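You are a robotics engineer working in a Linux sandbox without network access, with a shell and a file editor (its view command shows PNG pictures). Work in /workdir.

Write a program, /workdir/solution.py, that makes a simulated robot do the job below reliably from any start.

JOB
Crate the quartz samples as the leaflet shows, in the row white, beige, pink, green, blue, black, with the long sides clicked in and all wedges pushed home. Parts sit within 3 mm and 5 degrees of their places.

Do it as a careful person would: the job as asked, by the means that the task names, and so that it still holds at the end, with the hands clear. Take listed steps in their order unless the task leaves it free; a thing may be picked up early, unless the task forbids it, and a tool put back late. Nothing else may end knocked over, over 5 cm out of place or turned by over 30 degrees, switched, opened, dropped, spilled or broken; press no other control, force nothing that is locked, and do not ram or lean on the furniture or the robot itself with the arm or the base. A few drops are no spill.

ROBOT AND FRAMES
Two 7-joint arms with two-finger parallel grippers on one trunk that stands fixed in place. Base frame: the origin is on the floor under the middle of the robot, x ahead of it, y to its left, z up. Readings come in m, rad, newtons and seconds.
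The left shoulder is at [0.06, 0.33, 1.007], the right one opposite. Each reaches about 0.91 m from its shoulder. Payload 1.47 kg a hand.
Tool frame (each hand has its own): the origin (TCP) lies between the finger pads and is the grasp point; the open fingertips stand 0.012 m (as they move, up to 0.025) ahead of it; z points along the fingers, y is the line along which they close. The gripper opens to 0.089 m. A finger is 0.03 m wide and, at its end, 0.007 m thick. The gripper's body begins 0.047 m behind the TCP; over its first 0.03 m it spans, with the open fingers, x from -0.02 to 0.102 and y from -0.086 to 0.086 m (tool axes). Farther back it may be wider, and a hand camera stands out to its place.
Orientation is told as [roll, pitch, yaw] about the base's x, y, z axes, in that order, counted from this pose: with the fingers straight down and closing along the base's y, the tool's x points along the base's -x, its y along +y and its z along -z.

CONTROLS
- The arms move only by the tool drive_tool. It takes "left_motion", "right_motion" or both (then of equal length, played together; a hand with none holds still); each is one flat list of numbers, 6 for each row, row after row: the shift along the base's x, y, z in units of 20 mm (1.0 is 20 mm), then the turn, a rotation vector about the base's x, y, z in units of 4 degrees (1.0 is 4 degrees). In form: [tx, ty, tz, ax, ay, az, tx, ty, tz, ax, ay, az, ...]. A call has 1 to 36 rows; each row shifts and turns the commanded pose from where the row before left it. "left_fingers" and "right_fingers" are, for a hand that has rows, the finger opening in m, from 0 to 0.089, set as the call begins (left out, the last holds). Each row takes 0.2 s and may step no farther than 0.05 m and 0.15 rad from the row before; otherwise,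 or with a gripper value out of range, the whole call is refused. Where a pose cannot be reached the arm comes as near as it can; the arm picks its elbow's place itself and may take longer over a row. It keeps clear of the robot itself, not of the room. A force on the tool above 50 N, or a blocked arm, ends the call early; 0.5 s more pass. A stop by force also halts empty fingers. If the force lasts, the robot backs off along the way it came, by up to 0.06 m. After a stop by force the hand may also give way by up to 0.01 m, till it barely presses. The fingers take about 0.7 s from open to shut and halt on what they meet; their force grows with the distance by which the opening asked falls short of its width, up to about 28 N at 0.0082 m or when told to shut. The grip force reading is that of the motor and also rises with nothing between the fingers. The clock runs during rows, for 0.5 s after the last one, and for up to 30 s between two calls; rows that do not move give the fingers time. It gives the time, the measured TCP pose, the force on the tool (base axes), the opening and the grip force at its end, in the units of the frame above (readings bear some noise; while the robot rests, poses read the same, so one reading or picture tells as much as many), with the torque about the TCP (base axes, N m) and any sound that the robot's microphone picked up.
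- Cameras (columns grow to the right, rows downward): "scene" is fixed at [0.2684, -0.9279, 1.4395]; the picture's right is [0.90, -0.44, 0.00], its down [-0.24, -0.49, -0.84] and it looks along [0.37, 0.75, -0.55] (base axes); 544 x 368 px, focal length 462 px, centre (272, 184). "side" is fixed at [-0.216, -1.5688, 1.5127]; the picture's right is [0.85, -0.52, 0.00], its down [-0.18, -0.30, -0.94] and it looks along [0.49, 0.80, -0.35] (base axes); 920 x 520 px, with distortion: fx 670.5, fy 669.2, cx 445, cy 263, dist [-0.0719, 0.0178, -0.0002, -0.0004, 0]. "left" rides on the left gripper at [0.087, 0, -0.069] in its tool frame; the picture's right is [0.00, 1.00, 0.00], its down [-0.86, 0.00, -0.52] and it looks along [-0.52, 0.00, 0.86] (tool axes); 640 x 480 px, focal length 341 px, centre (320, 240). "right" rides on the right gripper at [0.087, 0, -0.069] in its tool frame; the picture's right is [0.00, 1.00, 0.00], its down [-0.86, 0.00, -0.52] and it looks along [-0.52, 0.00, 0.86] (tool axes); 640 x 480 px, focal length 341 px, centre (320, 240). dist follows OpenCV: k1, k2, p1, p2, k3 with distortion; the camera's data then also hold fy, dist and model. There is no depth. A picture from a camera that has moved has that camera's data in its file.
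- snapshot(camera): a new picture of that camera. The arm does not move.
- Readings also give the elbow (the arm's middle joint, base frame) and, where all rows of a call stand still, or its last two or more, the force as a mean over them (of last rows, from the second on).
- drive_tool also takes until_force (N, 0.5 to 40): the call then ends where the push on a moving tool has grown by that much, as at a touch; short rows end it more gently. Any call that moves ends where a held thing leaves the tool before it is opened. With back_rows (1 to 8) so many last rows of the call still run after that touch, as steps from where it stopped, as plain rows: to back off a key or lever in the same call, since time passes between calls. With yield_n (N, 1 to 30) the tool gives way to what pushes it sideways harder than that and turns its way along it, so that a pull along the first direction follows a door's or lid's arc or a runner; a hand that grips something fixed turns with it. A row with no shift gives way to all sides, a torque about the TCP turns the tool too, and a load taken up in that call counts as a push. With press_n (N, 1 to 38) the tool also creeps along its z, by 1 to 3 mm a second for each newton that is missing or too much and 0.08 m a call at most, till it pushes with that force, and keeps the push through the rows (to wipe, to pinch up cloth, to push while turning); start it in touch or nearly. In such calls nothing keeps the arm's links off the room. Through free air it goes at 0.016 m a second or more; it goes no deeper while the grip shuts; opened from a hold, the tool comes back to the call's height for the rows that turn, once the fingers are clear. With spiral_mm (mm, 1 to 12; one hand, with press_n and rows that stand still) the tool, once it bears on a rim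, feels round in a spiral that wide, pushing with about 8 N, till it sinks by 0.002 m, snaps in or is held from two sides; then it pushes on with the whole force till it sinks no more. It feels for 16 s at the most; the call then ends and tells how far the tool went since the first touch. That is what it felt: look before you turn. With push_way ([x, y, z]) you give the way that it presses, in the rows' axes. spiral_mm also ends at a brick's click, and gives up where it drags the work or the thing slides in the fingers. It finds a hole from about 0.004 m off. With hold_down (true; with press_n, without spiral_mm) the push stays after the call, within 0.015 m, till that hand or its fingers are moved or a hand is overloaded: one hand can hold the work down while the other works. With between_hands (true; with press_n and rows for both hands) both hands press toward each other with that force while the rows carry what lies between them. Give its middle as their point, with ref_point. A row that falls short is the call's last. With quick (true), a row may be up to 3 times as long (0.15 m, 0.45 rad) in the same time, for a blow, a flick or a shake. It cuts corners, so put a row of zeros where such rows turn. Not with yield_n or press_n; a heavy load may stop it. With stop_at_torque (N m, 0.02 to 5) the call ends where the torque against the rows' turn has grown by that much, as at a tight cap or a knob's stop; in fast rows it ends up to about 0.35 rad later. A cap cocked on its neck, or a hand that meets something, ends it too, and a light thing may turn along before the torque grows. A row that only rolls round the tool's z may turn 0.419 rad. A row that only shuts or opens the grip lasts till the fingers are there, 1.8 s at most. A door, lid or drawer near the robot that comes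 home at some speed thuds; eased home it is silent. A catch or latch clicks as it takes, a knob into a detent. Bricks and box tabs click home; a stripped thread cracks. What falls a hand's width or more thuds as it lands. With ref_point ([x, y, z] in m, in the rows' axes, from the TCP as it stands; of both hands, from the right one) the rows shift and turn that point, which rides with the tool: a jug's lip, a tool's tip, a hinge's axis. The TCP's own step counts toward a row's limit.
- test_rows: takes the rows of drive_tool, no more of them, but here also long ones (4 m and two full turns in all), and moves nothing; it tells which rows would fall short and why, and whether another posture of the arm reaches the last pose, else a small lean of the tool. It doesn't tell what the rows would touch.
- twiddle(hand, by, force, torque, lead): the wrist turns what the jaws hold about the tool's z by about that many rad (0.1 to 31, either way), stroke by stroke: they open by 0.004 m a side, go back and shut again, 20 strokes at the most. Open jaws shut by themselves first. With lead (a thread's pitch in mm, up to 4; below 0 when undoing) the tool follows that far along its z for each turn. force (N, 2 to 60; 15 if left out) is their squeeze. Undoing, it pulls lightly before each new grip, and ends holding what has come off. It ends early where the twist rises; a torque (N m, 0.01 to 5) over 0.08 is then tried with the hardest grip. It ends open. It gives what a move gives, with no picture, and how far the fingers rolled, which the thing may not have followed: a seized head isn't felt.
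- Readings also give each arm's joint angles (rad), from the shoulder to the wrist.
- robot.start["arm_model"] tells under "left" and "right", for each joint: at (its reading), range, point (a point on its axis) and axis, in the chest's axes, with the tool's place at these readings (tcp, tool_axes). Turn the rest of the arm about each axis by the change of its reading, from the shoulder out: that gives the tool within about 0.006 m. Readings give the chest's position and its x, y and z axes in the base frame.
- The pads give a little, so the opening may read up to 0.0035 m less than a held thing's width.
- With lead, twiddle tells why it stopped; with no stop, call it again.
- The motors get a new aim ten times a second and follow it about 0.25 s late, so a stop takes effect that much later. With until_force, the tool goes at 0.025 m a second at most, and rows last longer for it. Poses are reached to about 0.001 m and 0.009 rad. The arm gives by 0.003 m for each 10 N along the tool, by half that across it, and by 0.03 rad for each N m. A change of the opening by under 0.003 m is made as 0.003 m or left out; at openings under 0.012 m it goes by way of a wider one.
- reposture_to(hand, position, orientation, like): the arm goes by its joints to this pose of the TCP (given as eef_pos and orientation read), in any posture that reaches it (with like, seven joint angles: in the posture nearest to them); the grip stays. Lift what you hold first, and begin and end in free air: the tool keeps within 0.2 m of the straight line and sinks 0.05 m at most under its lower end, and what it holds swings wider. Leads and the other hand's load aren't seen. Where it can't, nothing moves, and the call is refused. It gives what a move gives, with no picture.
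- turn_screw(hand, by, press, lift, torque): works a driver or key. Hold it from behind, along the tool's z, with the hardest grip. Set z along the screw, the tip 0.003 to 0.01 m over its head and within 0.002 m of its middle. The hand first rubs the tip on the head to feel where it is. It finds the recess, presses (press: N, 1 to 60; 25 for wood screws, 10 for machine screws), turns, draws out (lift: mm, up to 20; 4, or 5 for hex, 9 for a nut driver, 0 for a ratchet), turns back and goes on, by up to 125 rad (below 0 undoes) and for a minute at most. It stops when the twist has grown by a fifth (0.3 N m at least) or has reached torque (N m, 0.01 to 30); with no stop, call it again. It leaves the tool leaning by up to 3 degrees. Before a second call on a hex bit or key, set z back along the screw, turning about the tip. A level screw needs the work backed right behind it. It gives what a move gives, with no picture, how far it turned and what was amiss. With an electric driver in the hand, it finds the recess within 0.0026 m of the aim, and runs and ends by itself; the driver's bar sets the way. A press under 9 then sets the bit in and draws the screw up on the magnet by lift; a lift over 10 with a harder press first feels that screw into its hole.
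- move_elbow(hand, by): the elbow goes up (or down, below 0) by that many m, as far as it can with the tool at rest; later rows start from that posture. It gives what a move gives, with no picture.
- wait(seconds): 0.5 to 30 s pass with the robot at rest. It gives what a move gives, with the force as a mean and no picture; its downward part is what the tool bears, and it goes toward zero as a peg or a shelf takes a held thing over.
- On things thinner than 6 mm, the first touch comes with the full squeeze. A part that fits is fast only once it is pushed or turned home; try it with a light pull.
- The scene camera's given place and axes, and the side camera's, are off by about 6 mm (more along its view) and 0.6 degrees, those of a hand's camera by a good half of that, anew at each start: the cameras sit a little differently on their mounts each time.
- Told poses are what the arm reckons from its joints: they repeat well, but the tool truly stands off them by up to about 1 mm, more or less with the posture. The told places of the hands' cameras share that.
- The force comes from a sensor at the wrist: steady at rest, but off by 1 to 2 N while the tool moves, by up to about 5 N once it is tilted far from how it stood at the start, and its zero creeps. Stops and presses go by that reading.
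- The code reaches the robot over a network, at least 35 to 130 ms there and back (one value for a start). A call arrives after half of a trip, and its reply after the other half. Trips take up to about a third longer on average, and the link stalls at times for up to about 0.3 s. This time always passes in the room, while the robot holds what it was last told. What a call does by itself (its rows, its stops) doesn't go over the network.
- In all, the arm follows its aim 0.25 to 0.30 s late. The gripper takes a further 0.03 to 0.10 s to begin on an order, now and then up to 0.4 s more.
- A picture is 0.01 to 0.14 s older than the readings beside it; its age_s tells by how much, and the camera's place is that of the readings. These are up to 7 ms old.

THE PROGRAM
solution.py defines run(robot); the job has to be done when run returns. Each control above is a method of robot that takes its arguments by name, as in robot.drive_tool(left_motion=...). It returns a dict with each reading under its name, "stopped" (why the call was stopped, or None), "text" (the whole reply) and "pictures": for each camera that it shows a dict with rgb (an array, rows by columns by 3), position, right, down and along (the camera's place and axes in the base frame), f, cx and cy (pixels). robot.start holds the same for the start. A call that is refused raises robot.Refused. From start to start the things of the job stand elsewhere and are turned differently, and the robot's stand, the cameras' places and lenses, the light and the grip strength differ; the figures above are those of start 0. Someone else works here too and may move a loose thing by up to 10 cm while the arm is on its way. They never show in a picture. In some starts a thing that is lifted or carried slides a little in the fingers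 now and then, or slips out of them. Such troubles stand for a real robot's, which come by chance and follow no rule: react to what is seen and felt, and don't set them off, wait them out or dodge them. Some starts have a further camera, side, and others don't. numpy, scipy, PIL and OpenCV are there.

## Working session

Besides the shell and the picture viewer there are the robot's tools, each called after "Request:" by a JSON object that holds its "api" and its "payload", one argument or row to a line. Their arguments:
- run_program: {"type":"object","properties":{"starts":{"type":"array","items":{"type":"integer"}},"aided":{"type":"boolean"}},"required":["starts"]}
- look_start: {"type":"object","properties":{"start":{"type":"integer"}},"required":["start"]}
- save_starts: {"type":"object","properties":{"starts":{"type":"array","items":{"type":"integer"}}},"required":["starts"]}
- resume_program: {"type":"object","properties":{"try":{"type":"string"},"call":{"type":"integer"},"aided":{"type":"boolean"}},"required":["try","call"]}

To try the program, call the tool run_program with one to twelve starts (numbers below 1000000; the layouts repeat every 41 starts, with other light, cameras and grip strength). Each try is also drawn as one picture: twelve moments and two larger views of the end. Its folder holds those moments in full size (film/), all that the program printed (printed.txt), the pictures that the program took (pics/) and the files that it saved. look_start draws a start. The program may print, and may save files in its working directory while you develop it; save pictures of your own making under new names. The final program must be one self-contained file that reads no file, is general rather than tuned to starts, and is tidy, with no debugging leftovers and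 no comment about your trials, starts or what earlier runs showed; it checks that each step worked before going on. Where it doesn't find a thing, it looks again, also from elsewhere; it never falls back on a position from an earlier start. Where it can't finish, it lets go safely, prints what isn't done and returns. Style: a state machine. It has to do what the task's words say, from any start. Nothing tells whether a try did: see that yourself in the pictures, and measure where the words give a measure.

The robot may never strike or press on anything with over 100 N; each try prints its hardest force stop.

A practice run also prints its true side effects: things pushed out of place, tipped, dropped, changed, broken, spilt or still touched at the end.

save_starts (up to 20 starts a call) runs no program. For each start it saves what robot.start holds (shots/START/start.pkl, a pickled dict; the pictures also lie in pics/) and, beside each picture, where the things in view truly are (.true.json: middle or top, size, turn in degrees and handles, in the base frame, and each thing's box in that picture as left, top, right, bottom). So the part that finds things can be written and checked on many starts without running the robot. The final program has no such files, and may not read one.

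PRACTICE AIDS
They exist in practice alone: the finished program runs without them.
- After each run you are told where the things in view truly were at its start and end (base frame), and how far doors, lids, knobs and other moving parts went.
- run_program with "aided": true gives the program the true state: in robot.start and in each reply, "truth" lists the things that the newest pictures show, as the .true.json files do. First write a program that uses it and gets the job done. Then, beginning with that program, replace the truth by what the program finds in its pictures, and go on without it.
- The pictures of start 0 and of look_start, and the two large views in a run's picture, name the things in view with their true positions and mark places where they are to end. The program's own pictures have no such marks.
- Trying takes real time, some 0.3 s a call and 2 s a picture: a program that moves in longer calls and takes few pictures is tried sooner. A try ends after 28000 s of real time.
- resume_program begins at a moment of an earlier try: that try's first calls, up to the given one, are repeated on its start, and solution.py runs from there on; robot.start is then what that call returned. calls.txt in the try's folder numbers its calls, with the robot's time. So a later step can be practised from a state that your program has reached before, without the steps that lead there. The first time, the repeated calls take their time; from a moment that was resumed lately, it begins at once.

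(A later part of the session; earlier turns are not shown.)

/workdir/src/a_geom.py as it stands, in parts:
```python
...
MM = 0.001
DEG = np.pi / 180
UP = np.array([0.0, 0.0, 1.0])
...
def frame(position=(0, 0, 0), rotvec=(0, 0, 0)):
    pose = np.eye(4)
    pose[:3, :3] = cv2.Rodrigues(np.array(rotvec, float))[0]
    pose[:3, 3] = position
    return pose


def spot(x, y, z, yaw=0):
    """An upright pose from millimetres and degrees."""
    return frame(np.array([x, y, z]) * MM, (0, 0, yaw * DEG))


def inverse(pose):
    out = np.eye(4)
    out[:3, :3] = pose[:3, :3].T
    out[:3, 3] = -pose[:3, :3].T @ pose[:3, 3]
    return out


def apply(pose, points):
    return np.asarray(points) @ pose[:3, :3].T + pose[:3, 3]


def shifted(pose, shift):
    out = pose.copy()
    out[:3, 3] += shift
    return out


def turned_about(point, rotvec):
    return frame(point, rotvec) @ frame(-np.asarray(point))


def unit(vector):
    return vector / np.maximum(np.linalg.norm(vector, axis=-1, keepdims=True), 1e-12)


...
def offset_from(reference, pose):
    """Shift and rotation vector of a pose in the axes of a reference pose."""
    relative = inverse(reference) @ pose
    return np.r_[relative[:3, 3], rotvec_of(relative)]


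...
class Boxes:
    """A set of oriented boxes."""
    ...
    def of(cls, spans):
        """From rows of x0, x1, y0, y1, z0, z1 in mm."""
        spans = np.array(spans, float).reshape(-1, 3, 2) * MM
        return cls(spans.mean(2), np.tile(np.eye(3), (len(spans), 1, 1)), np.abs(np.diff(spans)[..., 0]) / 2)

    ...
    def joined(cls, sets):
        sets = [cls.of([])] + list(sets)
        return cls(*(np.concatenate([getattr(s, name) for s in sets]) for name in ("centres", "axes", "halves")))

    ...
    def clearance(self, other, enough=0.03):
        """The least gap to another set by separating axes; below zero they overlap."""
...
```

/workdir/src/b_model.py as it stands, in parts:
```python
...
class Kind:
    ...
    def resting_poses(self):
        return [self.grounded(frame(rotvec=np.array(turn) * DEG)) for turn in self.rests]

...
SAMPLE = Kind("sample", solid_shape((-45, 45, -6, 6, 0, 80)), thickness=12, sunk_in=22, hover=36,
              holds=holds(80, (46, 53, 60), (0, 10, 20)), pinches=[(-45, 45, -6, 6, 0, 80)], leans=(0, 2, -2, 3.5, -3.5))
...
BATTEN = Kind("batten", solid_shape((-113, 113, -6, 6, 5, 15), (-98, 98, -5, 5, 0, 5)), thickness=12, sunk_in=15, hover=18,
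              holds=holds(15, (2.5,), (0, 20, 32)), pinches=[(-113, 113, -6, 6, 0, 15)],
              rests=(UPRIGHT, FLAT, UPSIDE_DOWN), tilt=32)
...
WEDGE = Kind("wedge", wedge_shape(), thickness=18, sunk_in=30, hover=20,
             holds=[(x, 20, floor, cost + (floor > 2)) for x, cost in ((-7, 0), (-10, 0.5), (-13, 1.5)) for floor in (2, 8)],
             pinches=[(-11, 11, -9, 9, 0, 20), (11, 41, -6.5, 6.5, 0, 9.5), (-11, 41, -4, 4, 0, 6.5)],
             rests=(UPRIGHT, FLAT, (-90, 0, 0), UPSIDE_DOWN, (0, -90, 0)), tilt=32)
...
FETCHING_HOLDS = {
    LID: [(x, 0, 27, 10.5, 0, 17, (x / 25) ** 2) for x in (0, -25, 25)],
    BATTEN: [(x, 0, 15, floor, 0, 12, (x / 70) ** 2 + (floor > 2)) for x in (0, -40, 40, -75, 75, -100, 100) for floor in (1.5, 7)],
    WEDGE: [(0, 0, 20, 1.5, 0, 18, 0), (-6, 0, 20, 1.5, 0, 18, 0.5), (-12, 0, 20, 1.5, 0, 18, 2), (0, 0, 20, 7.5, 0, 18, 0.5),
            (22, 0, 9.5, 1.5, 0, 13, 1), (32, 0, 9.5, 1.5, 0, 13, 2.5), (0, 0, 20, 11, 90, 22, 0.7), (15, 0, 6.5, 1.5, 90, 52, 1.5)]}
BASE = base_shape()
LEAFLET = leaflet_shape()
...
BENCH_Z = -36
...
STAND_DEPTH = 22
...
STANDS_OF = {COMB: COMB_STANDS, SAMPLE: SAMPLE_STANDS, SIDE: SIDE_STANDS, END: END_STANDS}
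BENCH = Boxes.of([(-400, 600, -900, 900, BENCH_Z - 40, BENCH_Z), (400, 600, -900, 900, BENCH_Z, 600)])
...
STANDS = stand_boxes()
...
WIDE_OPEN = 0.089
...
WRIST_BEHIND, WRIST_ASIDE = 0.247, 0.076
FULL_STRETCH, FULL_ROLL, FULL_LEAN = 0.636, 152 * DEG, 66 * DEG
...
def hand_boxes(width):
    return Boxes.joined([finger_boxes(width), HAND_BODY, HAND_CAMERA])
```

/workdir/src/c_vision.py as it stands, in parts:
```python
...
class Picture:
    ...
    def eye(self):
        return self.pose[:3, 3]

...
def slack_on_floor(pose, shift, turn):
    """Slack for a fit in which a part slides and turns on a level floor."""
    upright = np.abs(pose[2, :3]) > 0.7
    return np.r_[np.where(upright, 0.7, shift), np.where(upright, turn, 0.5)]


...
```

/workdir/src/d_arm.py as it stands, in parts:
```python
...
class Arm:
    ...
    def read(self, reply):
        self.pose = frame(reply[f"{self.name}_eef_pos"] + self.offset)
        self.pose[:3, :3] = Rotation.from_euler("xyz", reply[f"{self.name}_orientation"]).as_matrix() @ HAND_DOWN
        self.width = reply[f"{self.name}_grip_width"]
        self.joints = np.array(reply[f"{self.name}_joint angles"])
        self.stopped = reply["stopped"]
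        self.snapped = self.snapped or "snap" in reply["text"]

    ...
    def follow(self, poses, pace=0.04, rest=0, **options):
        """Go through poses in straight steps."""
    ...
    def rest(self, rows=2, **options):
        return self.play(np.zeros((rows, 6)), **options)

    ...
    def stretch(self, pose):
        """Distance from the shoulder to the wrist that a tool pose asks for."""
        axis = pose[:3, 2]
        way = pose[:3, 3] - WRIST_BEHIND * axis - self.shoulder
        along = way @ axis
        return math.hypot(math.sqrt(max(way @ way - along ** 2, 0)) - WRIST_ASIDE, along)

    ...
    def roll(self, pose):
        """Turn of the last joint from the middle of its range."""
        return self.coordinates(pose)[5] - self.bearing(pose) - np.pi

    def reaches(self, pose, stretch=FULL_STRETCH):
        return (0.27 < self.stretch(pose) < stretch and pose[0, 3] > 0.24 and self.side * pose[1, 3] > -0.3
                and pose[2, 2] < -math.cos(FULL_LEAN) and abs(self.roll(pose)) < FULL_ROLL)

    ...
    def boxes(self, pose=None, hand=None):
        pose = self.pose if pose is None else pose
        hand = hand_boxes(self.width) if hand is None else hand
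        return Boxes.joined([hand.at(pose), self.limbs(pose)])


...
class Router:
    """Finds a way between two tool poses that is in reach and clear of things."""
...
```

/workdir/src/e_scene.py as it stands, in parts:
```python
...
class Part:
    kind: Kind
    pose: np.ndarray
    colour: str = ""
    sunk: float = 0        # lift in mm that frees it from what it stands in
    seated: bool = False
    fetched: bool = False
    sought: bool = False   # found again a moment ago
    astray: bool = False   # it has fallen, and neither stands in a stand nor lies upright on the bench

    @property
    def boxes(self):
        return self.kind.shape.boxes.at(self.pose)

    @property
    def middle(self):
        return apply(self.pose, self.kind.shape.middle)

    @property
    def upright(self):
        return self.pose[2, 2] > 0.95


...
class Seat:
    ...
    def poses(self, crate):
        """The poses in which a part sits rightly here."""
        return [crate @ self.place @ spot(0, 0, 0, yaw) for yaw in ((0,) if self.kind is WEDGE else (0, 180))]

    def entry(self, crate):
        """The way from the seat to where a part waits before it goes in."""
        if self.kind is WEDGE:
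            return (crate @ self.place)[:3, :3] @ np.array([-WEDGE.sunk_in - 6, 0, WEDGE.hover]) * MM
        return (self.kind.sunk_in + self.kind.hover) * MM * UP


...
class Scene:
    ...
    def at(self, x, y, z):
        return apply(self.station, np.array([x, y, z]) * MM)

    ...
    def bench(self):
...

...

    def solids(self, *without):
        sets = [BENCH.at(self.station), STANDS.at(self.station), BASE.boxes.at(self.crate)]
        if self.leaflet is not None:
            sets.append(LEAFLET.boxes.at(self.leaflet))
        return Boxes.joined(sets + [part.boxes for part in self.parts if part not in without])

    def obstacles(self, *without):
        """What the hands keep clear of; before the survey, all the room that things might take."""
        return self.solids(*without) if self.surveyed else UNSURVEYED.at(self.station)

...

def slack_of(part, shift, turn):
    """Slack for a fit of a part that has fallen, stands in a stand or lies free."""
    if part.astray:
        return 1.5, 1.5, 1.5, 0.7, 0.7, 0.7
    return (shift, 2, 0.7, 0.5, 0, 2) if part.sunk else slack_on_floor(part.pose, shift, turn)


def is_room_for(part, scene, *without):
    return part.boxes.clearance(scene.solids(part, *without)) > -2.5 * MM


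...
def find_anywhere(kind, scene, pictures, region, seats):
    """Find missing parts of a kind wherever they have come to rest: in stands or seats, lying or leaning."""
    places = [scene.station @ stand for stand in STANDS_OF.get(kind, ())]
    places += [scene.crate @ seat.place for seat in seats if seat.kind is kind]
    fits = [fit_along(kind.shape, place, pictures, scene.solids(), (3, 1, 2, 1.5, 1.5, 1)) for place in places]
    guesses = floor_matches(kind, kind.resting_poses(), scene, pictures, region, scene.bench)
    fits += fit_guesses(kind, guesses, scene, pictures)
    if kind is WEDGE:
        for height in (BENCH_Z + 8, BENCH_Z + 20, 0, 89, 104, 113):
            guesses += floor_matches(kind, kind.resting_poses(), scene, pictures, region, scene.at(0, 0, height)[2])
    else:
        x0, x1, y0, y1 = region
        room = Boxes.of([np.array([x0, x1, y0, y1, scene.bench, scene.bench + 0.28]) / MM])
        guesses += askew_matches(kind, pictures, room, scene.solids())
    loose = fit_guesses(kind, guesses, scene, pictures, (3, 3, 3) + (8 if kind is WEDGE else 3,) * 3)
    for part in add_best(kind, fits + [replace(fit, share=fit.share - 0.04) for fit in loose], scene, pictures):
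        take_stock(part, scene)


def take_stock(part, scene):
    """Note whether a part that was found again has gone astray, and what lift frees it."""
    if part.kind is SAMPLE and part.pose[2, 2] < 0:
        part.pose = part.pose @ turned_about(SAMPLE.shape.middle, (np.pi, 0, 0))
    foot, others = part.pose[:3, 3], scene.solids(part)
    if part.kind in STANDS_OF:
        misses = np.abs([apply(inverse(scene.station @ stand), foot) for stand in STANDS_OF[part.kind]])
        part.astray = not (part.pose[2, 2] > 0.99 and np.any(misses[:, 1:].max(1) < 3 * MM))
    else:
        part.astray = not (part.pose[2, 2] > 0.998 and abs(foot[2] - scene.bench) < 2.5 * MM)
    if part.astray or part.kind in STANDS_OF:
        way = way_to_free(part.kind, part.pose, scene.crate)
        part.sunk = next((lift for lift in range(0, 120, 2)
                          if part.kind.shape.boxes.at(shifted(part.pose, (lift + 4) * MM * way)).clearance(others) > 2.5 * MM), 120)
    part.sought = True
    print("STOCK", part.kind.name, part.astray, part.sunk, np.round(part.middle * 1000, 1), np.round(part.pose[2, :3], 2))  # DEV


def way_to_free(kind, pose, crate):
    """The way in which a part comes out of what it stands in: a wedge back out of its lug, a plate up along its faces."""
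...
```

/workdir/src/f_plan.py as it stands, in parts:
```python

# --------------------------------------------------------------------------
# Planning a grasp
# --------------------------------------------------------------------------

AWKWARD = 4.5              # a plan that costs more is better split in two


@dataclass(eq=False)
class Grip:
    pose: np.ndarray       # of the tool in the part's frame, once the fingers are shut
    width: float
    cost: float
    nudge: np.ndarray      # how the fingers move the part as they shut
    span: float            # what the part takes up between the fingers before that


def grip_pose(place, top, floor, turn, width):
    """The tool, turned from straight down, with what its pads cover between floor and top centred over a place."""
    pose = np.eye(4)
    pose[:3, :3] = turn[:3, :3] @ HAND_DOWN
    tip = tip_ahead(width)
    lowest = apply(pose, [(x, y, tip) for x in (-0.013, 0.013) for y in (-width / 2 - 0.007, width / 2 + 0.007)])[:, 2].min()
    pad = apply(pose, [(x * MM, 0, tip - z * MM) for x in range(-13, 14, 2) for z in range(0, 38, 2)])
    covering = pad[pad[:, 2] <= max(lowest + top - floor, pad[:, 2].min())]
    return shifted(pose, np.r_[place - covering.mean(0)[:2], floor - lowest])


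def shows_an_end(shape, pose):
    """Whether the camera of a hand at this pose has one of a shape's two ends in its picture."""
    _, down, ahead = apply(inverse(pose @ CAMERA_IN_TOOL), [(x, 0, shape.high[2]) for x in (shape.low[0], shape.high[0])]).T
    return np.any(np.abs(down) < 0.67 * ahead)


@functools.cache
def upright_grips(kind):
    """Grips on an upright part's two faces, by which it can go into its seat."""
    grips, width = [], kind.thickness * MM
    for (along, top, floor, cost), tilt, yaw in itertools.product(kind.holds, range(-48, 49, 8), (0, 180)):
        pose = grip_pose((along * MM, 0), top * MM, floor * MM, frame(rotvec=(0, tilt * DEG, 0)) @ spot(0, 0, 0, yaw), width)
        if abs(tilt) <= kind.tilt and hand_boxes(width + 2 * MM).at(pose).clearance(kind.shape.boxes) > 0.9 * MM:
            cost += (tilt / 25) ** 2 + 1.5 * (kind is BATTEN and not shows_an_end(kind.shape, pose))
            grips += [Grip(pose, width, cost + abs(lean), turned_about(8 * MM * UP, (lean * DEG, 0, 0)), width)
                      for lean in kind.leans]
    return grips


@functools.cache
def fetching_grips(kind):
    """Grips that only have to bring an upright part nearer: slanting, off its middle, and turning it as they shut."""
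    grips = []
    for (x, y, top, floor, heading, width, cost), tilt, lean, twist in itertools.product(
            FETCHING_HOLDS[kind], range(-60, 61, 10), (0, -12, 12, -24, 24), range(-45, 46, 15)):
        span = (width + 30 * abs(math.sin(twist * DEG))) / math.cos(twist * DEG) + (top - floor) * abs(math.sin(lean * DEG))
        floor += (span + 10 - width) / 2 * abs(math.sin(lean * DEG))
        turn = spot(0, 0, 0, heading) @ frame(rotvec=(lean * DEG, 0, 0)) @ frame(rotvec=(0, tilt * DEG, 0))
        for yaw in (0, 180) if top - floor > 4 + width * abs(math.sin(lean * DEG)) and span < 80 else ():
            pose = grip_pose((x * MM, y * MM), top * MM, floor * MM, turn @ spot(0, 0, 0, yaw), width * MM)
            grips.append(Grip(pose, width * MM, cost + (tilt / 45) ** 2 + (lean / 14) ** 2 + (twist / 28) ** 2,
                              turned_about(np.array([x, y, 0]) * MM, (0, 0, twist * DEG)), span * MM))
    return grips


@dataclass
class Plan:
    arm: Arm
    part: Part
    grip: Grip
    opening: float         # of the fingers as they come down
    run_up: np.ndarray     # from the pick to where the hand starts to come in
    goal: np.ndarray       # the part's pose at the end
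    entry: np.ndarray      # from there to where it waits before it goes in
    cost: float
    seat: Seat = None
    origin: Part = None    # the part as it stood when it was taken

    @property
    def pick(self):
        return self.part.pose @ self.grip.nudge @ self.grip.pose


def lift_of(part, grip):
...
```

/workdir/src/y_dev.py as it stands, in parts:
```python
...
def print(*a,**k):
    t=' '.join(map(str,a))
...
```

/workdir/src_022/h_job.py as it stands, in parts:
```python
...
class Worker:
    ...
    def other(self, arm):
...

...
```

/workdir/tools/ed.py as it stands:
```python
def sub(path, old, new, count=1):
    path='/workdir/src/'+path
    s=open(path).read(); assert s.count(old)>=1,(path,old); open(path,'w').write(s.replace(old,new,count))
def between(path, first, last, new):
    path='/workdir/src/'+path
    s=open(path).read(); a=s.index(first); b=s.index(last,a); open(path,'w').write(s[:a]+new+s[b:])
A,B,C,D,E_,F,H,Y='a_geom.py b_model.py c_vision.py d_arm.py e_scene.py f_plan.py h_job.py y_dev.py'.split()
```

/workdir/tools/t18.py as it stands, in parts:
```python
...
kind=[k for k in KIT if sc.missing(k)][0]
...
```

```bash
cd /workdir; cat > /tmp/e1.py <<'EOF'
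exec(open('/workdir/tools/ed.py').read())
sub(E_, '''    sunk: float = 0        # lift in mm that frees it from what it stands in
''', '''    sunk: float = 0        # shift in mm that frees it from what it stands in
    way: tuple = (0, 0, 1)     # of that shift, in its own axes
''')
sub(E_, '''    astray: bool = False   # it has fallen, and neither stands in a stand nor lies upright on the bench
''', '''    astray: bool = False   # it has fallen, and neither stands in a stand nor lies upright on the bench
    misses: int = 0        # failed tries to take it up from where it is
''')
sub(E_, '''
    @property
    def upright(self):
        return self.pose[2, 2] > 0.95
''', '')
between(E_, '    def solids(self, *without):', '    def obstacles(self', '''    def things(self, *without):
        """What stands on the bench."""
        sets = [STANDS.at(self.station), BASE.boxes.at(self.crate)]
        if self.leaflet is not None:
            sets.append(LEAFLET.boxes.at(self.leaflet))
        return Boxes.joined(sets + [part.boxes for part in self.parts if part not in without])

    def solids(self, *without):
        return Boxes.joined([BENCH.at(self.station), self.things(*without)])

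''')
between(E_, 'def slack_of(', 'def is_room_for', '''def slack_of(part, shift, turn):
    """Slack for a fit of a part that leans, stands in a stand or lies free."""
    if part.astray and np.abs(part.pose[2, :3]).max() < 0.999:
        return 1.5, 1.5, 1.5, 0.7, 0.7, 0.7
    return (shift, 2, 0.7, 0.5, 0, 2) if part.sunk and not part.astray else slack_on_floor(part.pose, shift, turn)


''')
sub(E_, '''        take_stock(part, scene)


def take_stock(part, scene):
    """Note whether a part that was found again has gone astray, and what lift frees it."""
    if part.kind is SAMPLE and part.pose[2, 2] < 0:
        part.pose = part.pose @ turned_about(SAMPLE.shape.middle, (np.pi, 0, 0))
''', '''        take_stock(part, scene)
        part.sought = True


def take_stock(part, scene):
    """Note whether a part has gone astray, and what shift frees it; of two like sides, the upper counts as first."""
    if part.kind is SAMPLE and part.pose[2, 2] < 0:
        part.pose = part.pose @ turned_about(SAMPLE.shape.middle, (np.pi, 0, 0))
    if part.kind is not WEDGE and part.pose[2, 1] < 0:
        part.pose = part.pose @ spot(0, 0, 0, 180)
''')
between(E_, '''    if part.astray or part.kind in STANDS_OF:
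        way =''', '''    print("STOCK"''', '''    way = way_to_free(part.kind, part.pose, scene.crate)
    lifts = (lift for lift in range(0, 120, 2) if part.boxes.at(frame((lift + 4) * MM * way)).clearance(others) > 2.5 * MM)
    part.way, part.misses = way @ part.pose[:3, :3], 0
    part.sunk = next(lifts, 120) if part.astray else STAND_DEPTH * (part.kind in STANDS_OF)
''')
open('/workdir/src/f_plan.py','w').write(open('/workdir/src/f_plan.py').read().split('@functools.cache\ndef upright_grips')[0] + '''@functools.cache
def upright_grips(kind, leans=(0,)):
    """Grips on a part's two faces, from its top, by which it can go into its seat."""
    grips, width = [], kind.thickness * MM
    for (along, top, floor, cost), tilt, yaw in itertools.product(kind.holds, range(-48, 49, 8), (0, 180)):
        pose = grip_pose((along * MM, 0), top * MM, floor * MM, frame(rotvec=(0, tilt * DEG, 0)) @ spot(0, 0, 0, yaw), width)
        if abs(tilt) <= kind.tilt and hand_boxes(width + 2 * MM).at(pose).clearance(kind.shape.boxes) > 0.9 * MM:
            cost += (tilt / 25) ** 2 + 1.5 * (kind is BATTEN and not shows_an_end(kind.shape, pose))
            grips += [Grip(pose, width, cost + abs(lean), turned_about(8 * MM * UP, (lean * DEG, 0, 0)), width, True)
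                      for lean in leans]
    return grips


@functools.cache
def fetching_grips(kind):
    """Grips that only have to bring an upright part nearer: slanting, off its middle, and turning it as they shut."""
    grips = []
    for (x, y, top, floor, heading, width, cost), tilt, lean, twist in itertools.product(
            FETCHING_HOLDS[kind], range(-60, 61, 10), (0, -12, 12, -24, 24), range(-45, 46, 15)):
        span = (width + 30 * abs(math.sin(twist * DEG))) / math.cos(twist * DEG) + (top - floor) * abs(math.sin(lean * DEG))
        floor += (span + 10 - width) / 2 * abs(math.sin(lean * DEG))
        turn = spot(0, 0, 0, heading) @ frame(rotvec=(lean * DEG, 0, 0)) @ frame(rotvec=(0, tilt * DEG, 0))
        for yaw in (0, 180) if top - floor > 4 + width * abs(math.sin(lean * DEG)) and span < 80 else ():
            pose = grip_pose((x * MM, y * MM), top * MM, floor * MM, turn @ spot(0, 0, 0, yaw), width * MM)
            grips.append(Grip(pose, width * MM, cost + (tilt / 45) ** 2 + (lean / 14) ** 2 + (twist / 28) ** 2,
                              turned_about(np.array([x, y, 0]) * MM, (0, 0, twist * DEG)), span * MM))
    return grips


@functools.cache
def loose_grips(kind):
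    """Grips from any side, for a part that has fallen; the deeper and the nearer to its middle, the better."""
    grips = []
    for pinch, rotvec in itertools.product(kind.pinches, Rotation.create_group("O").as_rotvec()):
        view = frame(rotvec=rotvec)
        (x0, x1), (y0, y1), (bottom, top) = np.sort(apply(view, np.reshape(pinch, (3, 2)).T).round(3), 0).T
        width, depths = (y1 - y0) * MM, {min(depth, top - bottom - 2) for depth in (6, 14, 28)}
        places = np.linspace(x0, x1, 2 * int((x1 - x0) / 36) + 3)
        for x, depth, tilt in itertools.product(places, depths, range(-60, 61, 20)) if width < 82 * MM else ():
            place, turn = np.array([x, (y0 + y1) / 2]) * MM, frame(rotvec=(0, tilt * DEG, 0))
            pose = inverse(view) @ grip_pose(place, top * MM, (top - depth) * MM, turn, width)
            if hand_boxes(round(width + 5 * MM, 4)).at(pose).clearance(kind.shape.boxes) > 1.5 * MM:
                lever = np.linalg.norm(apply(inverse(view), np.r_[place, top * MM])[[0, 2]] - kind.shape.middle[[0, 2]])
                grips.append(Grip(pose, width, (lever / 0.06) ** 2 + 8 / depth + (tilt / 45) ** 2 + (x in (x0, x1)), np.eye(4), width))
    return grips


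def pushing_grips(part, way):
    """Poses of the shut fingers close behind a part, from which they can push it one way."""
    grips = []
    for yaw, tilt, rise in itertools.product(range(0, 360, 90), (0, -20, 20, -40, 40), (-2.5 * MM, 2 * MM)):
        turn = frame(rotvec=(0, 0, math.atan2(way[1], way[0]) + yaw * DEG)) @ frame(rotvec=(0, tilt * DEG, 0))
        pose = grip_pose(part.middle[:2], part.middle[2] + 6 * MM, part.middle[2] + rise, turn, 0)
        while hand_boxes(0).at(pose).clearance(part.boxes) < 5 * MM:
            pose = shifted(pose, -4 * MM * way)
        grips.append(Grip(inverse(part.pose) @ pose, 0, (tilt / 45) ** 2 + (rise > 0), np.eye(4), 0))
    return grips


@dataclass
class Plan:
    arm: Arm
    part: Part
    grip: Grip
    cost: float
    opening: float = 0         # of the fingers as they come down
    run_up: np.ndarray = None  # from the pick to where the hand starts to come in
    goal: np.ndarray = None    # the part's pose at the end
    entry: np.ndarray = None   # from there to where it waits before it goes in
    seat: Seat = None
    handing: bool = False      # the other hand takes the part at the goal

    @property
    def pick(self):
        return self.part.pose @ self.grip.nudge @ self.grip.pose


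def lift_of(part, grip):
    """The two shifts that free a part once it is gripped, and raise it clear."""
    freeing = part.sunk * (part.pose @ grip.nudge)[:3, :3] @ part.way
    return freeing * MM, (freeing + part.kind.hover * UP) * MM


def strain(arm, pose):
    """How awkward a tool pose is for the arm; infinite if it is out of reach."""
    if not arm.reaches(pose):
        return np.inf
    return (max(arm.stretch(pose) - 0.58, 0) / 0.04) ** 2 + (max(abs(arm.roll(pose)) / DEG - 115, 0) / 40) ** 2


def least_gap(arm, width, start, shift, obstacles):
    """The least clearance of the hand while it shifts from a pose."""
    hand, shares = hand_boxes(round(width, 4)), np.linspace(0, 1, math.ceil(np.linalg.norm(shift) / 0.015) + 1)
    return min(arm.boxes(shifted(start, share * shift), hand).clearance(obstacles, 0.01) for share in shares)


def way_out(arm, pose, width, obstacles):
    """The best straight shift by which an open hand leaves a pose, and its clearance."""
    best = (None, -np.inf)
    for length, way in itertools.product((0.06, 0.04), (-pose[:3, 2], UP)):
        if arm.reaches(shifted(pose, length * way)):
            gap = least_gap(arm, width, pose, length * way, obstacles)
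            if gap > best[1] + MM:
                best = (length * way, gap)
    return best


def tightness(gap):
    return np.inf if gap < 0.4 * MM else 2 * max(1 - gap / 0.004, 0) ** 2


def ways_to_take(arms, part, grips, failed_grips, obstacles):
    """Plans, as yet without a goal, to take hold of a part; each with a floor for the cost of those that follow."""
    options = []
    for arm, grip in itertools.product(arms, grips):
        pick = part.pose @ grip.nudge @ grip.pose
        cost = grip.cost + 1.5 * failed_grips.count(grip) + strain(arm, pick)
        if cost < np.inf:
            options.append((cost + strain(arm, shifted(pick, lift_of(part, grip)[-1])) / 2, arm, grip, pick))
    in_the_way = Boxes.joined([obstacles] + [part.boxes] * part.astray)
    for cost, arm, grip, pick in sorted(options, key=lambda option: option[0]):
        if all(least_gap(arm, width, pick, np.zeros(3), obstacles) > 0.4 * MM for width in (grip.span + 0.006, grip.width)):
            best = Plan(arm, part, grip, np.inf)
            for extra, penalty in ((0.024, 0), (0.016, 0.1), (0.01, 0.4), (0.006, 1)):
                if cost + penalty < best.cost:
                    opening = min(grip.span + extra, WIDE_OPEN)
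                    run_up, gap = way_out(arm, pick, opening, in_the_way)
                    plan = Plan(arm, part, grip, cost + penalty + tightness(gap), opening, run_up)
                    best = min(best, plan, key=lambda plan: plan.cost)
            if best.cost < np.inf:
                yield cost, best


@dataclass
class Aim:
    """Where a part may go."""
    goals: list            # its poses there, the handiest first
    entry: np.ndarray
    obstacles: Boxes
    cost: float = 0
    seat: Seat = None

    def finish(self, plan, bound=np.inf):
        """A plan completed by the easiest of the goals; None if none keeps its cost under the bound."""
        arm, grip, best = plan.arm, plan.grip, None
        if not self.goals or (self.seat and not grip.seats) or (self.goals[0] @ grip.pose)[2, 2] > -math.cos(FULL_LEAN):
            return None
        places = [goal @ grip.pose for goal in self.goals]
        costs = [strain(arm, place) + strain(arm, shifted(place, self.entry)) / 2 + rank / len(places) * (len(places) > 2)
                 for rank, place in enumerate(places)]
        for index in np.argsort(costs):
            cost = plan.cost + self.cost + costs[index]
            if cost < bound:
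                cost += tightness(least_gap(arm, grip.width, places[index], self.entry, self.obstacles))
            if cost < bound:
                cost += tightness(way_out(arm, places[index], grip.width + 0.005, self.obstacles)[1]) / 2
            if cost < bound:
                best, bound = replace(plan, cost=cost, goal=self.goals[index], entry=self.entry, seat=self.seat), cost
        return best


def easiest(takings, aims):
    """The plan that costs least of all that join a way to take a part to one of the aims; None if none does."""
    best, bound = None, np.inf
    for aim in aims:
        for floor, taking in takings:
            if floor + aim.cost >= bound:
                break
            plan = aim.finish(taking, bound) if taking.cost + aim.cost < bound else None
            if plan:
                best, bound = plan, plan.cost
    return best


def endings(arm, part, aims):
    """Plans by which an arm could bring a part to one of the aims, one for each upright grip, the easiest first."""
    plans = [easiest([(0, Plan(arm, part, grip, grip.cost))], aims) for grip in upright_grips(part.kind)]
    return sorted(filter(None, plans), key=lambda plan: plan.cost)


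def aim_at_seat(scene, part, seat):
    return Aim(seat.poses(scene.crate), seat.entry(scene.crate), scene.obstacles(part), seat=seat)


def plan_seating(scene, arms, part, seat):
    """The easiest way to take a part straight to a seat, or None."""
    aim = aim_at_seat(scene, part, seat)
    return easiest(ways_to_take(arms, part, upright_grips(part.kind, part.kind.leans), seat.failed_grips, aim.obstacles), [aim])


def match_up(scene, arms, parts, seats):
    """Plans that give as many of the seats as can be a part each, in the order of the seats."""
    plans = [[plan_seating(scene, arms, part, seat) for part in parts] for seat in seats]
    costs = np.array([[plan.cost if plan else 1000 for plan in row] for row in plans]).reshape(len(seats), len(parts))
    return [plans[row][column] for row, column in zip(*linear_sum_assignment(costs)) if plans[row][column]]


def free_spots(scene, later, part, rest):
    """Poses on the bench, resting as given, with room round them now and later; the handiest first."""
    now, later = scene.things(part), replace(later, leaflet=None).things(part)
    hand, spots = Boxes.of([(-60, 60, -70, 70, 60, 300)]), []
    for x, y, yaw in itertools.product(range(-170, 131, 30), range(-480, 521, 25), range(0, 360, 45)):
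        place = spot(x, y, BENCH_Z, yaw)
        if apply(place @ rest, part.kind.shape.corners)[:, 0].min() > -190 * MM:
            room = part.kind.shape.boxes.at(scene.station @ place @ rest).clearance(now, 0.04)
            if room > 0.018 and hand.at(scene.station @ place).clearance(later) > 0:
                spots.append((0.1 * np.hypot(x + 40, y) * MM - room, scene.station @ place @ rest))
    return [pose for _, pose in sorted(spots, key=lambda entry: entry[0])]


def plan_fetching(scene, later, arms, part, seat):
    """A way to move an upright part to a spot from which it can later go to its seat with ease, or None."""
    later = replace(later, parts=[other for other in later.parts if other is not part])
    ends = [plan for arm in arms for plan in endings(arm, part, [aim_at_seat(later, part, seat)])]
    ends = [plan for plan in ends if plan.cost < min(other.cost for other in ends) + 3]
    spots = [pose for pose in free_spots(scene, later, part, np.eye(4))
             if any(strain(plan.arm, pose @ plan.grip.pose) < 1 for plan in ends)]
    obstacles, plans = scene.obstacles(part), []
    for _ in range(6):
        takings = ways_to_take(arms, part, fetching_grips(part.kind), seat.failed_grips, obstacles)
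        plan = spots and easiest(takings, [Aim(spots, part.kind.hover * MM * UP, obstacles)])
        if not plan:
            break
        onward = plan_seating(later, arms, replace(part, pose=plan.goal), seat)
        if onward:
            plans.append(replace(plan, cost=plan.cost + onward.cost))
            if onward.cost < AWKWARD / 2:
                break
        spots = [pose for pose in spots if np.linalg.norm(offset_from(plan.goal, pose) * np.repeat([1, 0.2], 3)) > 0.1]
    return min(plans, key=lambda plan: plan.cost, default=None)
''')
sub(F, '''    span: float            # what the part takes up between the fingers before that
''', '''    span: float            # what the part takes up between the fingers before that
    seats: bool = False    # whether it serves to put the part into its seat
''')
open('/workdir/src/g_rescue.py','w').write('''

# --------------------------------------------------------------------------
# Planning for a part that has fallen
# --------------------------------------------------------------------------

HANDS_APART = 0.008        # the least gap between the two hands


def aim_at_bench(scene, part, rest, cost):
    spots = free_spots(scene, scene, part, rest)
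    return Aim(spots[::len(spots) // 90 + 1], part.kind.hover * MM * UP, scene.obstacles(part), cost)


def upright_aims(scene, part, seats):
    """Where a part can go upright: to one of the seats, or else to a free stand or spot to wait there."""
    aims = [aim_at_seat(scene, part, seat) for seat in seats]
    if part.kind not in STANDS_OF:
        return aims + [aim_at_bench(scene, part, np.eye(4), 3)]
    goals = [scene.station @ stand @ spot(0, 0, 0, yaw) for stand in STANDS_OF[part.kind] for yaw in (0, 180)]
    goals = [goal for goal in goals if is_room_for(replace(part, pose=goal), scene, part)]
    return aims + [Aim(goals, (STAND_DEPTH + part.kind.hover) * MM * UP, scene.obstacles(part), 3)]


class Meeting:
    """The aim of holding a part out, so that the other hand can take it by an upright grip."""
    cost = 3

    def __init__(self, scene, arms, part, aims):
        self.part, self.obstacles, self.bench = part, scene.obstacles(part), scene.bench
        self.endings = {arm: endings(arm, part, aims) for arm in arms}

    def finish(self, plan, bound=np.inf):
        """A plan completed by a pose for the meeting; None if none keeps its cost under the bound."""
        giver, grasp, best = plan.arm, plan.grip.pose, None
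        for ending in self.endings[giver.partner]:
            grip, cost = ending.grip.pose, plan.cost + self.cost + ending.cost / 2
            if cost < bound and grasp[:3, 2] @ grip[:3, 2] > -0.45 and self.hands_fit(plan.grip, ending.grip):
                place_cost, pose = self.place(plan, ending, bound - cost)
                if pose is not None:
                    bound = cost + place_cost
                    best = replace(plan, cost=bound, goal=pose, entry=np.zeros(3), handing=True)
        return best

    @staticmethod
    def hands_fit(*grips):
        """Whether either hand can come to the part and leave it while the other holds it."""
        return all(hand_boxes(round(min(own.width + 0.016, WIDE_OPEN), 3)).at(own.pose @ frame((0, 0, -back)))
                   .clearance(hand_boxes(round(other.width, 3)).at(other.pose)) > HANDS_APART + 4 * MM
                   for back in (0, 0.03, 0.06) for own, other in (grips, grips[::-1]))

    def place(self, *plans_and_bound):
        """Cost and pose of the easiest and lowest place where both hands come down on the part from their own sides."""
        *plans, bound = plans_and_bound
        grasp, grip = (plan.grip.pose for plan in plans)
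        up = -unit(grasp[:3, 2] + grip[:3, 2])
        left = plans[0].arm.side * (apply(grasp, -WRIST_BEHIND * UP) - apply(grip, -WRIST_BEHIND * UP))
        ahead = unit(np.cross(left, up))
        between = frame((grasp[:3, 3] + grip[:3, 3]) / 2)
        between[:3, :3] = np.c_[ahead, np.cross(up, ahead), up]
        options = []
        for x, y, height, yaw in itertools.product((0.4, 0.48), (0, -0.1, 0.1), (0.1, 0.15, 0.2, 0.26), (0, -30, 30, -60, 60)):
            pose = frame((x, y, self.bench + height), (0, 0, yaw * DEG)) @ inverse(between)
            cost = 6 * height + abs(yaw) / 60 + sum(strain(plan.arm, pose @ plan.grip.pose) for plan in plans)
            if cost < bound:
                options.append((cost, pose))
        for cost, pose in sorted(options, key=lambda option: option[0]):
            giving, taking = (plan.arm.boxes(pose @ plan.grip.pose, hand_boxes(plan.grip.width)) for plan in plans)
            whole = Boxes.joined([giving, taking, self.part.kind.shape.boxes.at(pose)])
            if whole.clearance(self.obstacles, 0.04) > 0.03 and giving.clearance(taking) > HANDS_APART:
                return cost, pose
        return np.inf, None


def ways_on(scene, arms, part, seats):
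    """All the aims for a part in a hand: upright at once or by way of the other hand, or else laid on a free spot."""
    aims = upright_aims(scene, part, seats)
    lying = [aim_at_bench(scene, part, rest, 11 - 3 * rest[2, 2]) for rest in part.kind.resting_poses() if rest[2, 2] < 0.5]
    return aims + [Meeting(scene, arms, part, aims)] + lying


def plan_rescue(scene, arms, part, seats, failed_grips):
    """The easiest way to take up a fallen part and bring it on, or None."""
    grips = upright_grips(part.kind) + loose_grips(part.kind)
    takings = list(ways_to_take(arms, part, grips, failed_grips, scene.obstacles(part)))
    return takings and easiest(takings, ways_on(scene, arms, part, seats)) or None


def plan_shoving(scene, arms, part):
    """A push that brings a part which can't be gripped into the open, or None."""
    things, obstacles, plans = scene.things(part), scene.obstacles(part), []
    x, y, _ = part.pose[:3, np.abs(part.pose[2, :3]).argmin()]
    for heading in math.atan2(y, x) + np.arange(8) * np.pi / 4:
        way, rooms = np.array([math.cos(heading), math.sin(heading), 0]), []
        for length in np.arange(0.01, 0.16, 0.01):
            moved = part.boxes.at(frame(length * way + 4 * MM * UP))
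            if moved.clearance(obstacles) < -0.06 * length or apply(inverse(scene.station), moved.centres)[:, 0].min() < -0.19:
                break
            rooms.append((moved.clearance(things) + 0.05 * length, length))
        room, length = max(rooms, default=(0, 0))
        if length > 0.025:
            aim = Aim([shifted(part.pose, length * way)], -length * way, obstacles, 4 - 100 * room + Router.random.uniform(0, 1))
            plans.append(easiest(ways_to_take(arms, part, pushing_grips(part, way), [], obstacles), [aim]))
    return min(filter(None, plans), key=lambda plan: plan.cost, default=None)
''')
EOF
python3 /tmp/e1.py; cat tools/st.py tools/t2.py tools/t18.py; sed -n 1,60p tools/lib.py
```

```text
exec(open('/workdir/tools/lib.py').read())
import io,re,types
class Upk(pickle.Unpickler):
    def persistent_load(s,i): return None if i=='robot' else {k.name:k for k in (COMB,SAMPLE,SIDE,END,BATTEN,LID,WEDGE)}[i[1:]]
    def find_class(s,m,n): return globals()[n] if m=='devmod' else super().find_class(m,n)
def rd(run): return glob.glob(f'/workdir/runs/{run}*')[0]
def state(run,n):
    st=pickle.load(open(rd(run)+'/states.pkl','rb')); return types.SimpleNamespace(name=st[n][0],**Upk(io.BytesIO(st[n][1])).load())
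def pic_at(run,n,job,width=None):
    snaps=[int(l.split()[0]) for l in open(rd(run)+'/calls.txt') if 'snapshot' in l]
    files=[f for f in sorted(glob.glob(rd(run)+'/pics/*.png')) if '/000_' not in f]
    files.sort(key=lambda f:int(f.split('/')[-1].split('_')[0]))
    f=dict(zip(snaps[::-1],files[::-1]))[n]
    arm=[a for a in job.arms if a.name in f.split('/')[-1]][0]
    return load(f,arm,arm.width if width is None else width)
def mmdeg(v): return (np.array(v)/np.repeat([MM,DEG],3)).round(2)
exec(open('/workdir/tools/lib.py').read())
def desc(pl):
    g=pl.grip; z=g.pose[:3,2]
    return f"{pl.arm.name[0]} tilt{np.degrees(np.arctan2(z[0],-z[2])):.0f} lean{np.degrees(np.arcsin(z[1])):.0f} tw{yaw_of(g.nudge)/DEG:.0f} x{g.pose[0,3]*1000:.0f} c{pl.cost:.1f}"
for s in map(int,sys.argv[1:]):
    sc=true_scene(s); R=robot_of(s); arms=[Arm(R,n) for n in('left','right')]; out=[]; t=time.time(); seats=leaflet_steps()
    for kind in (BATTEN,LID,WEDGE):
        later=sc.foreseen(seats,kind); parts=[p for p in sc.parts if p.kind is kind]; ss=[x for x in seats if x.kind is kind]
        plans=match_up(later,arms,parts,ss)
        out.append(kind.name+' '+' '.join(f'{p.cost:.1f}' for p in plans))
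        free=[x for x in ss if x not in [p.seat for p in plans]]
        for p,seat in zip([p for p in parts if p not in [q.part for q in plans]],free):
            t1=time.time(); pl=plan_fetching(sc,later,arms,p,seat)
            r=min(np.linalg.norm((p.middle-a.shoulder)[:2]) for a in arms)
            out.append(f"\n      FETCH {np.round((p.middle-sc.station[:3,3])[:2]*1000)} yaw{yaw_of(p.pose)/DEG:.0f} r={r:.3f} "+(desc(pl)+f' to {np.round((pl.goal[:3,3]-sc.station[:3,3])[:2]*1000)} {yaw_of(pl.goal)/DEG:.0f}' if pl else 'NONE')+f' {time.time()-t1:.0f}s\n     ')
            if pl: p.pose=pl.goal
    print(s,sc.station[:2,3],*out,f'{time.time()-t:.0f}s',flush=True)
exec(open('/workdir/tools/st.py').read())
run,n=sys.argv[1],int(sys.argv[2]); calls=list(map(int,sys.argv[3:]))
J=state(run,n); sc=J.scene; pics=[pic_at(run,c,J,0.089) for c in calls]
kind=[k for k in KIT if sc.missing(k)][0]
t=time.time(); room=Boxes.of([(-250,250,-350,350,-38,200)]).at(sc.station); known=sc.solids()
L=lines_in_space(pics,room,known.grown(3*MM)); print([len(p.lines) for p in pics],len(L),time.time()-t)
G=askew_matches(kind,pics,room,known); print(len(G),time.time()-t)
fits=sorted((fit_edges(kind.shape,g,pics,known,(3,3,3,3,3,3)) for g in G),key=lambda f:-f.share*np.sqrt(f.count))
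for f in fits[:6]: print(round(f.share,2),f.count,apply(f.pose,kind.shape.middle),f.pose[2,:3].round(2),round(kind.shape.boxes.at(f.pose).clearance(known)*1000,1))
print(time.time()-t)
ims=[]
for p in pics:
    im=draw(p,[(kind.shape,fits[0].pose)],known,1)
    for a,b in p.lines: cv2.line(im,tuple(a.astype(int)),tuple(b.astype(int)),(255,128,0),1)
    for k,(e,w) in enumerate(L[:30]):
        a,b=p.project(e)[0]; cv2.line(im,tuple(a.astype(int)),tuple(b.astype(int)),(0,0,255),1)
    ims.append(im)
ims+=[ims[0]*0]*(len(ims)%2)
cv2.imwrite('/tmp/m.jpg',np.vstack([np.hstack(ims[k:k+2]) for k in range(0,len(ims),2)]))
import glob,json,pickle,sys,time
src=''.join(open(f).read() for f in sorted(glob.glob('/workdir/src/[a-x]_*.py')))
exec(compile(src,'core','exec'))
sys.path.insert(0,'/workdir/tools')
from truth import truth
from mont import mont
np.set_printoptions(precision=4,suppress=True,linewidth=160)
class FakeArm:
    def __init__(s): s.mount=np.eye(4); s.bias=np.zeros(3)
CAM_IN_TOOL=np.eye(4); CAM_IN_TOOL[:3,:3]=Rotation.from_matrix(np.array([[0,1,0],[-0.855,0,-0.519],[-0.519,0,0.855]]).T).as_matrix(); CAM_IN_TOOL[:3,3]=[0.087,0,-0.069]
def load(path,arm=None,width=0.089):
    path=path.replace('.png','')
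    d=json.load(open(path+'.json')); d['rgb']=cv2.imread(path+'.png')[...,::-1].copy()
    p=Picture(d,arm or FakeArm(),Boxes.of([]))
    p.blinds=finger_boxes(width).grown(0.003).at(p.told@inverse(CAM_IN_TOOL)); return p
def draw(pic,items,obst=None,k=2):
    im=cv2.resize(np.ascontiguousarray(pic.rgb[...,::-1]),None,fx=k,fy=k,interpolation=cv2.INTER_CUBIC)
    for it in items:
        shape,pose=it[:2]; col=it[2] if len(it)>2 else (0,255,0)
        idx=visible_edges(pic,shape,pose,obst or Boxes.of([]))
        if len(idx):
            px,n=edge_lines(pic,shape,pose,idx)
            for p,nn in zip(px,n):
                t=np.array([nn[1],-nn[0]])*1.5; a=((p+0.5)*k-0.5+t)*16; b=((p+0.5)*k-0.5-t)*16
                cv2.line(im,tuple(a.astype(int)),tuple(b.astype(int)),col,1,cv2.LINE_AA,4)
    return im
def robot_of(s):
    class R: start=pickle.load(open(f'/workdir/shots/{s}/start.pkl','rb'))
    return R
def part_from_truth(t):
    c=np.array(t['centre']); n=t['name']; yaw=t['yaw']*DEG
    if 'wedge' in n:
        p=frame(c,(0,0,yaw+np.pi/2))@frame((-0.015,0,-0.010)); return Part(WEDGE,p)
    if 'batten' in n: return Part(BATTEN,frame(c,(0,0,yaw))@frame((0,0,-0.0075)))
    if 'lid' in n: return Part(LID,frame(c,(0,0,yaw))@frame((0,0,-0.0135)))
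def true_scene(s):
    P,th=truth(s); sc=Scene(frame(P),frame(P),[],None,True)
    for k,st in((COMB,COMB_STANDS),(SIDE,SIDE_STANDS),(END,END_STANDS)): sc.parts+=[Part(k,sc.station@x,sunk=22) for x in st]
    sc.parts+=[Part(SAMPLE,sc.station@x,c,22) for x,c in zip(SAMPLE_STANDS,'beige green black white blue pink'.split())]
    for t in th:
        p=part_from_truth(t)
        if p: p.pose[2,3]=0.74; sc.parts.append(p)
    return sc
def survey_of(run):
    s=int(run.split('start')[1]); cal=pickle.load(open(f'/workdir/runs/{run}/cal.pkl','rb'))
    arms={}
    for n in cal:
        a=FakeArm(); a.mount=cal[n][0]; a.bias=cal['left'][1][:3,3]-cal[n][1][:3,3]; arms[n]=a
    pics=[load(f,arms[f.split('_')[-1][:-4]]) for f in sorted(glob.glob(f'/workdir/runs/{run}/pics/*_left.png')+glob.glob(f'/workdir/runs/{run}/pics/*_right.png')) if '/000_' not in f]
    tr=true_scene(s); sc=Scene(cal['left'][1],cal['left'][1],[],None,True)
    for k,st in((COMB,COMB_STANDS),(SIDE,SIDE_STANDS),(END,END_STANDS),(SAMPLE,SAMPLE_STANDS)): sc.parts+=[Part(k,sc.station@x,sunk=22) for x in st]
    return sc,pics,tr
RUNS='007_start8 007_start29 009_start18 009_start12 009_start22 009_start25 009_start33 009_start34 009_start3 010_start36'.split()Traceback (most recent call last):
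  File "/tmp/e1.py", line 289, in <module>
    sub(F, '''    span: float            # what the part takes up between the fingers before that
    ~~~^^^^^^^^^^^^^^^^^^^^^^^^^^^^^^^^^^^^^^^^^^^^^^^^^^^^^^^^^^^^^^^^^^^^^^^^^^^^^^^^^^^^^^^^^^
    ''', '''    span: float            # what the part takes up between the fingers before that
    ^^^^^^^^^^^^^^^^^^^^^^^^^^^^^^^^^^^^^^^^^^^^^^^^^^^^^^^^^^^^^^^^^^^^^^^^^^^^^^^^^^^^^^^^^^^
        seats: bool = False    # whether it serves to put the part into its seat
        ^^^^^^^^^^^^^^^^^^^^^^^^^^^^^^^^^^^^^^^^^^^^^^^^^^^^^^^^^^^^^^^^^^^^^^^^
    ''')
    ^^^^
  File "<string>", line 3, in sub
AssertionError: ('/workdir/src/f_plan.py', '    span: float            # what the part takes up between the fingers before that\n')
```

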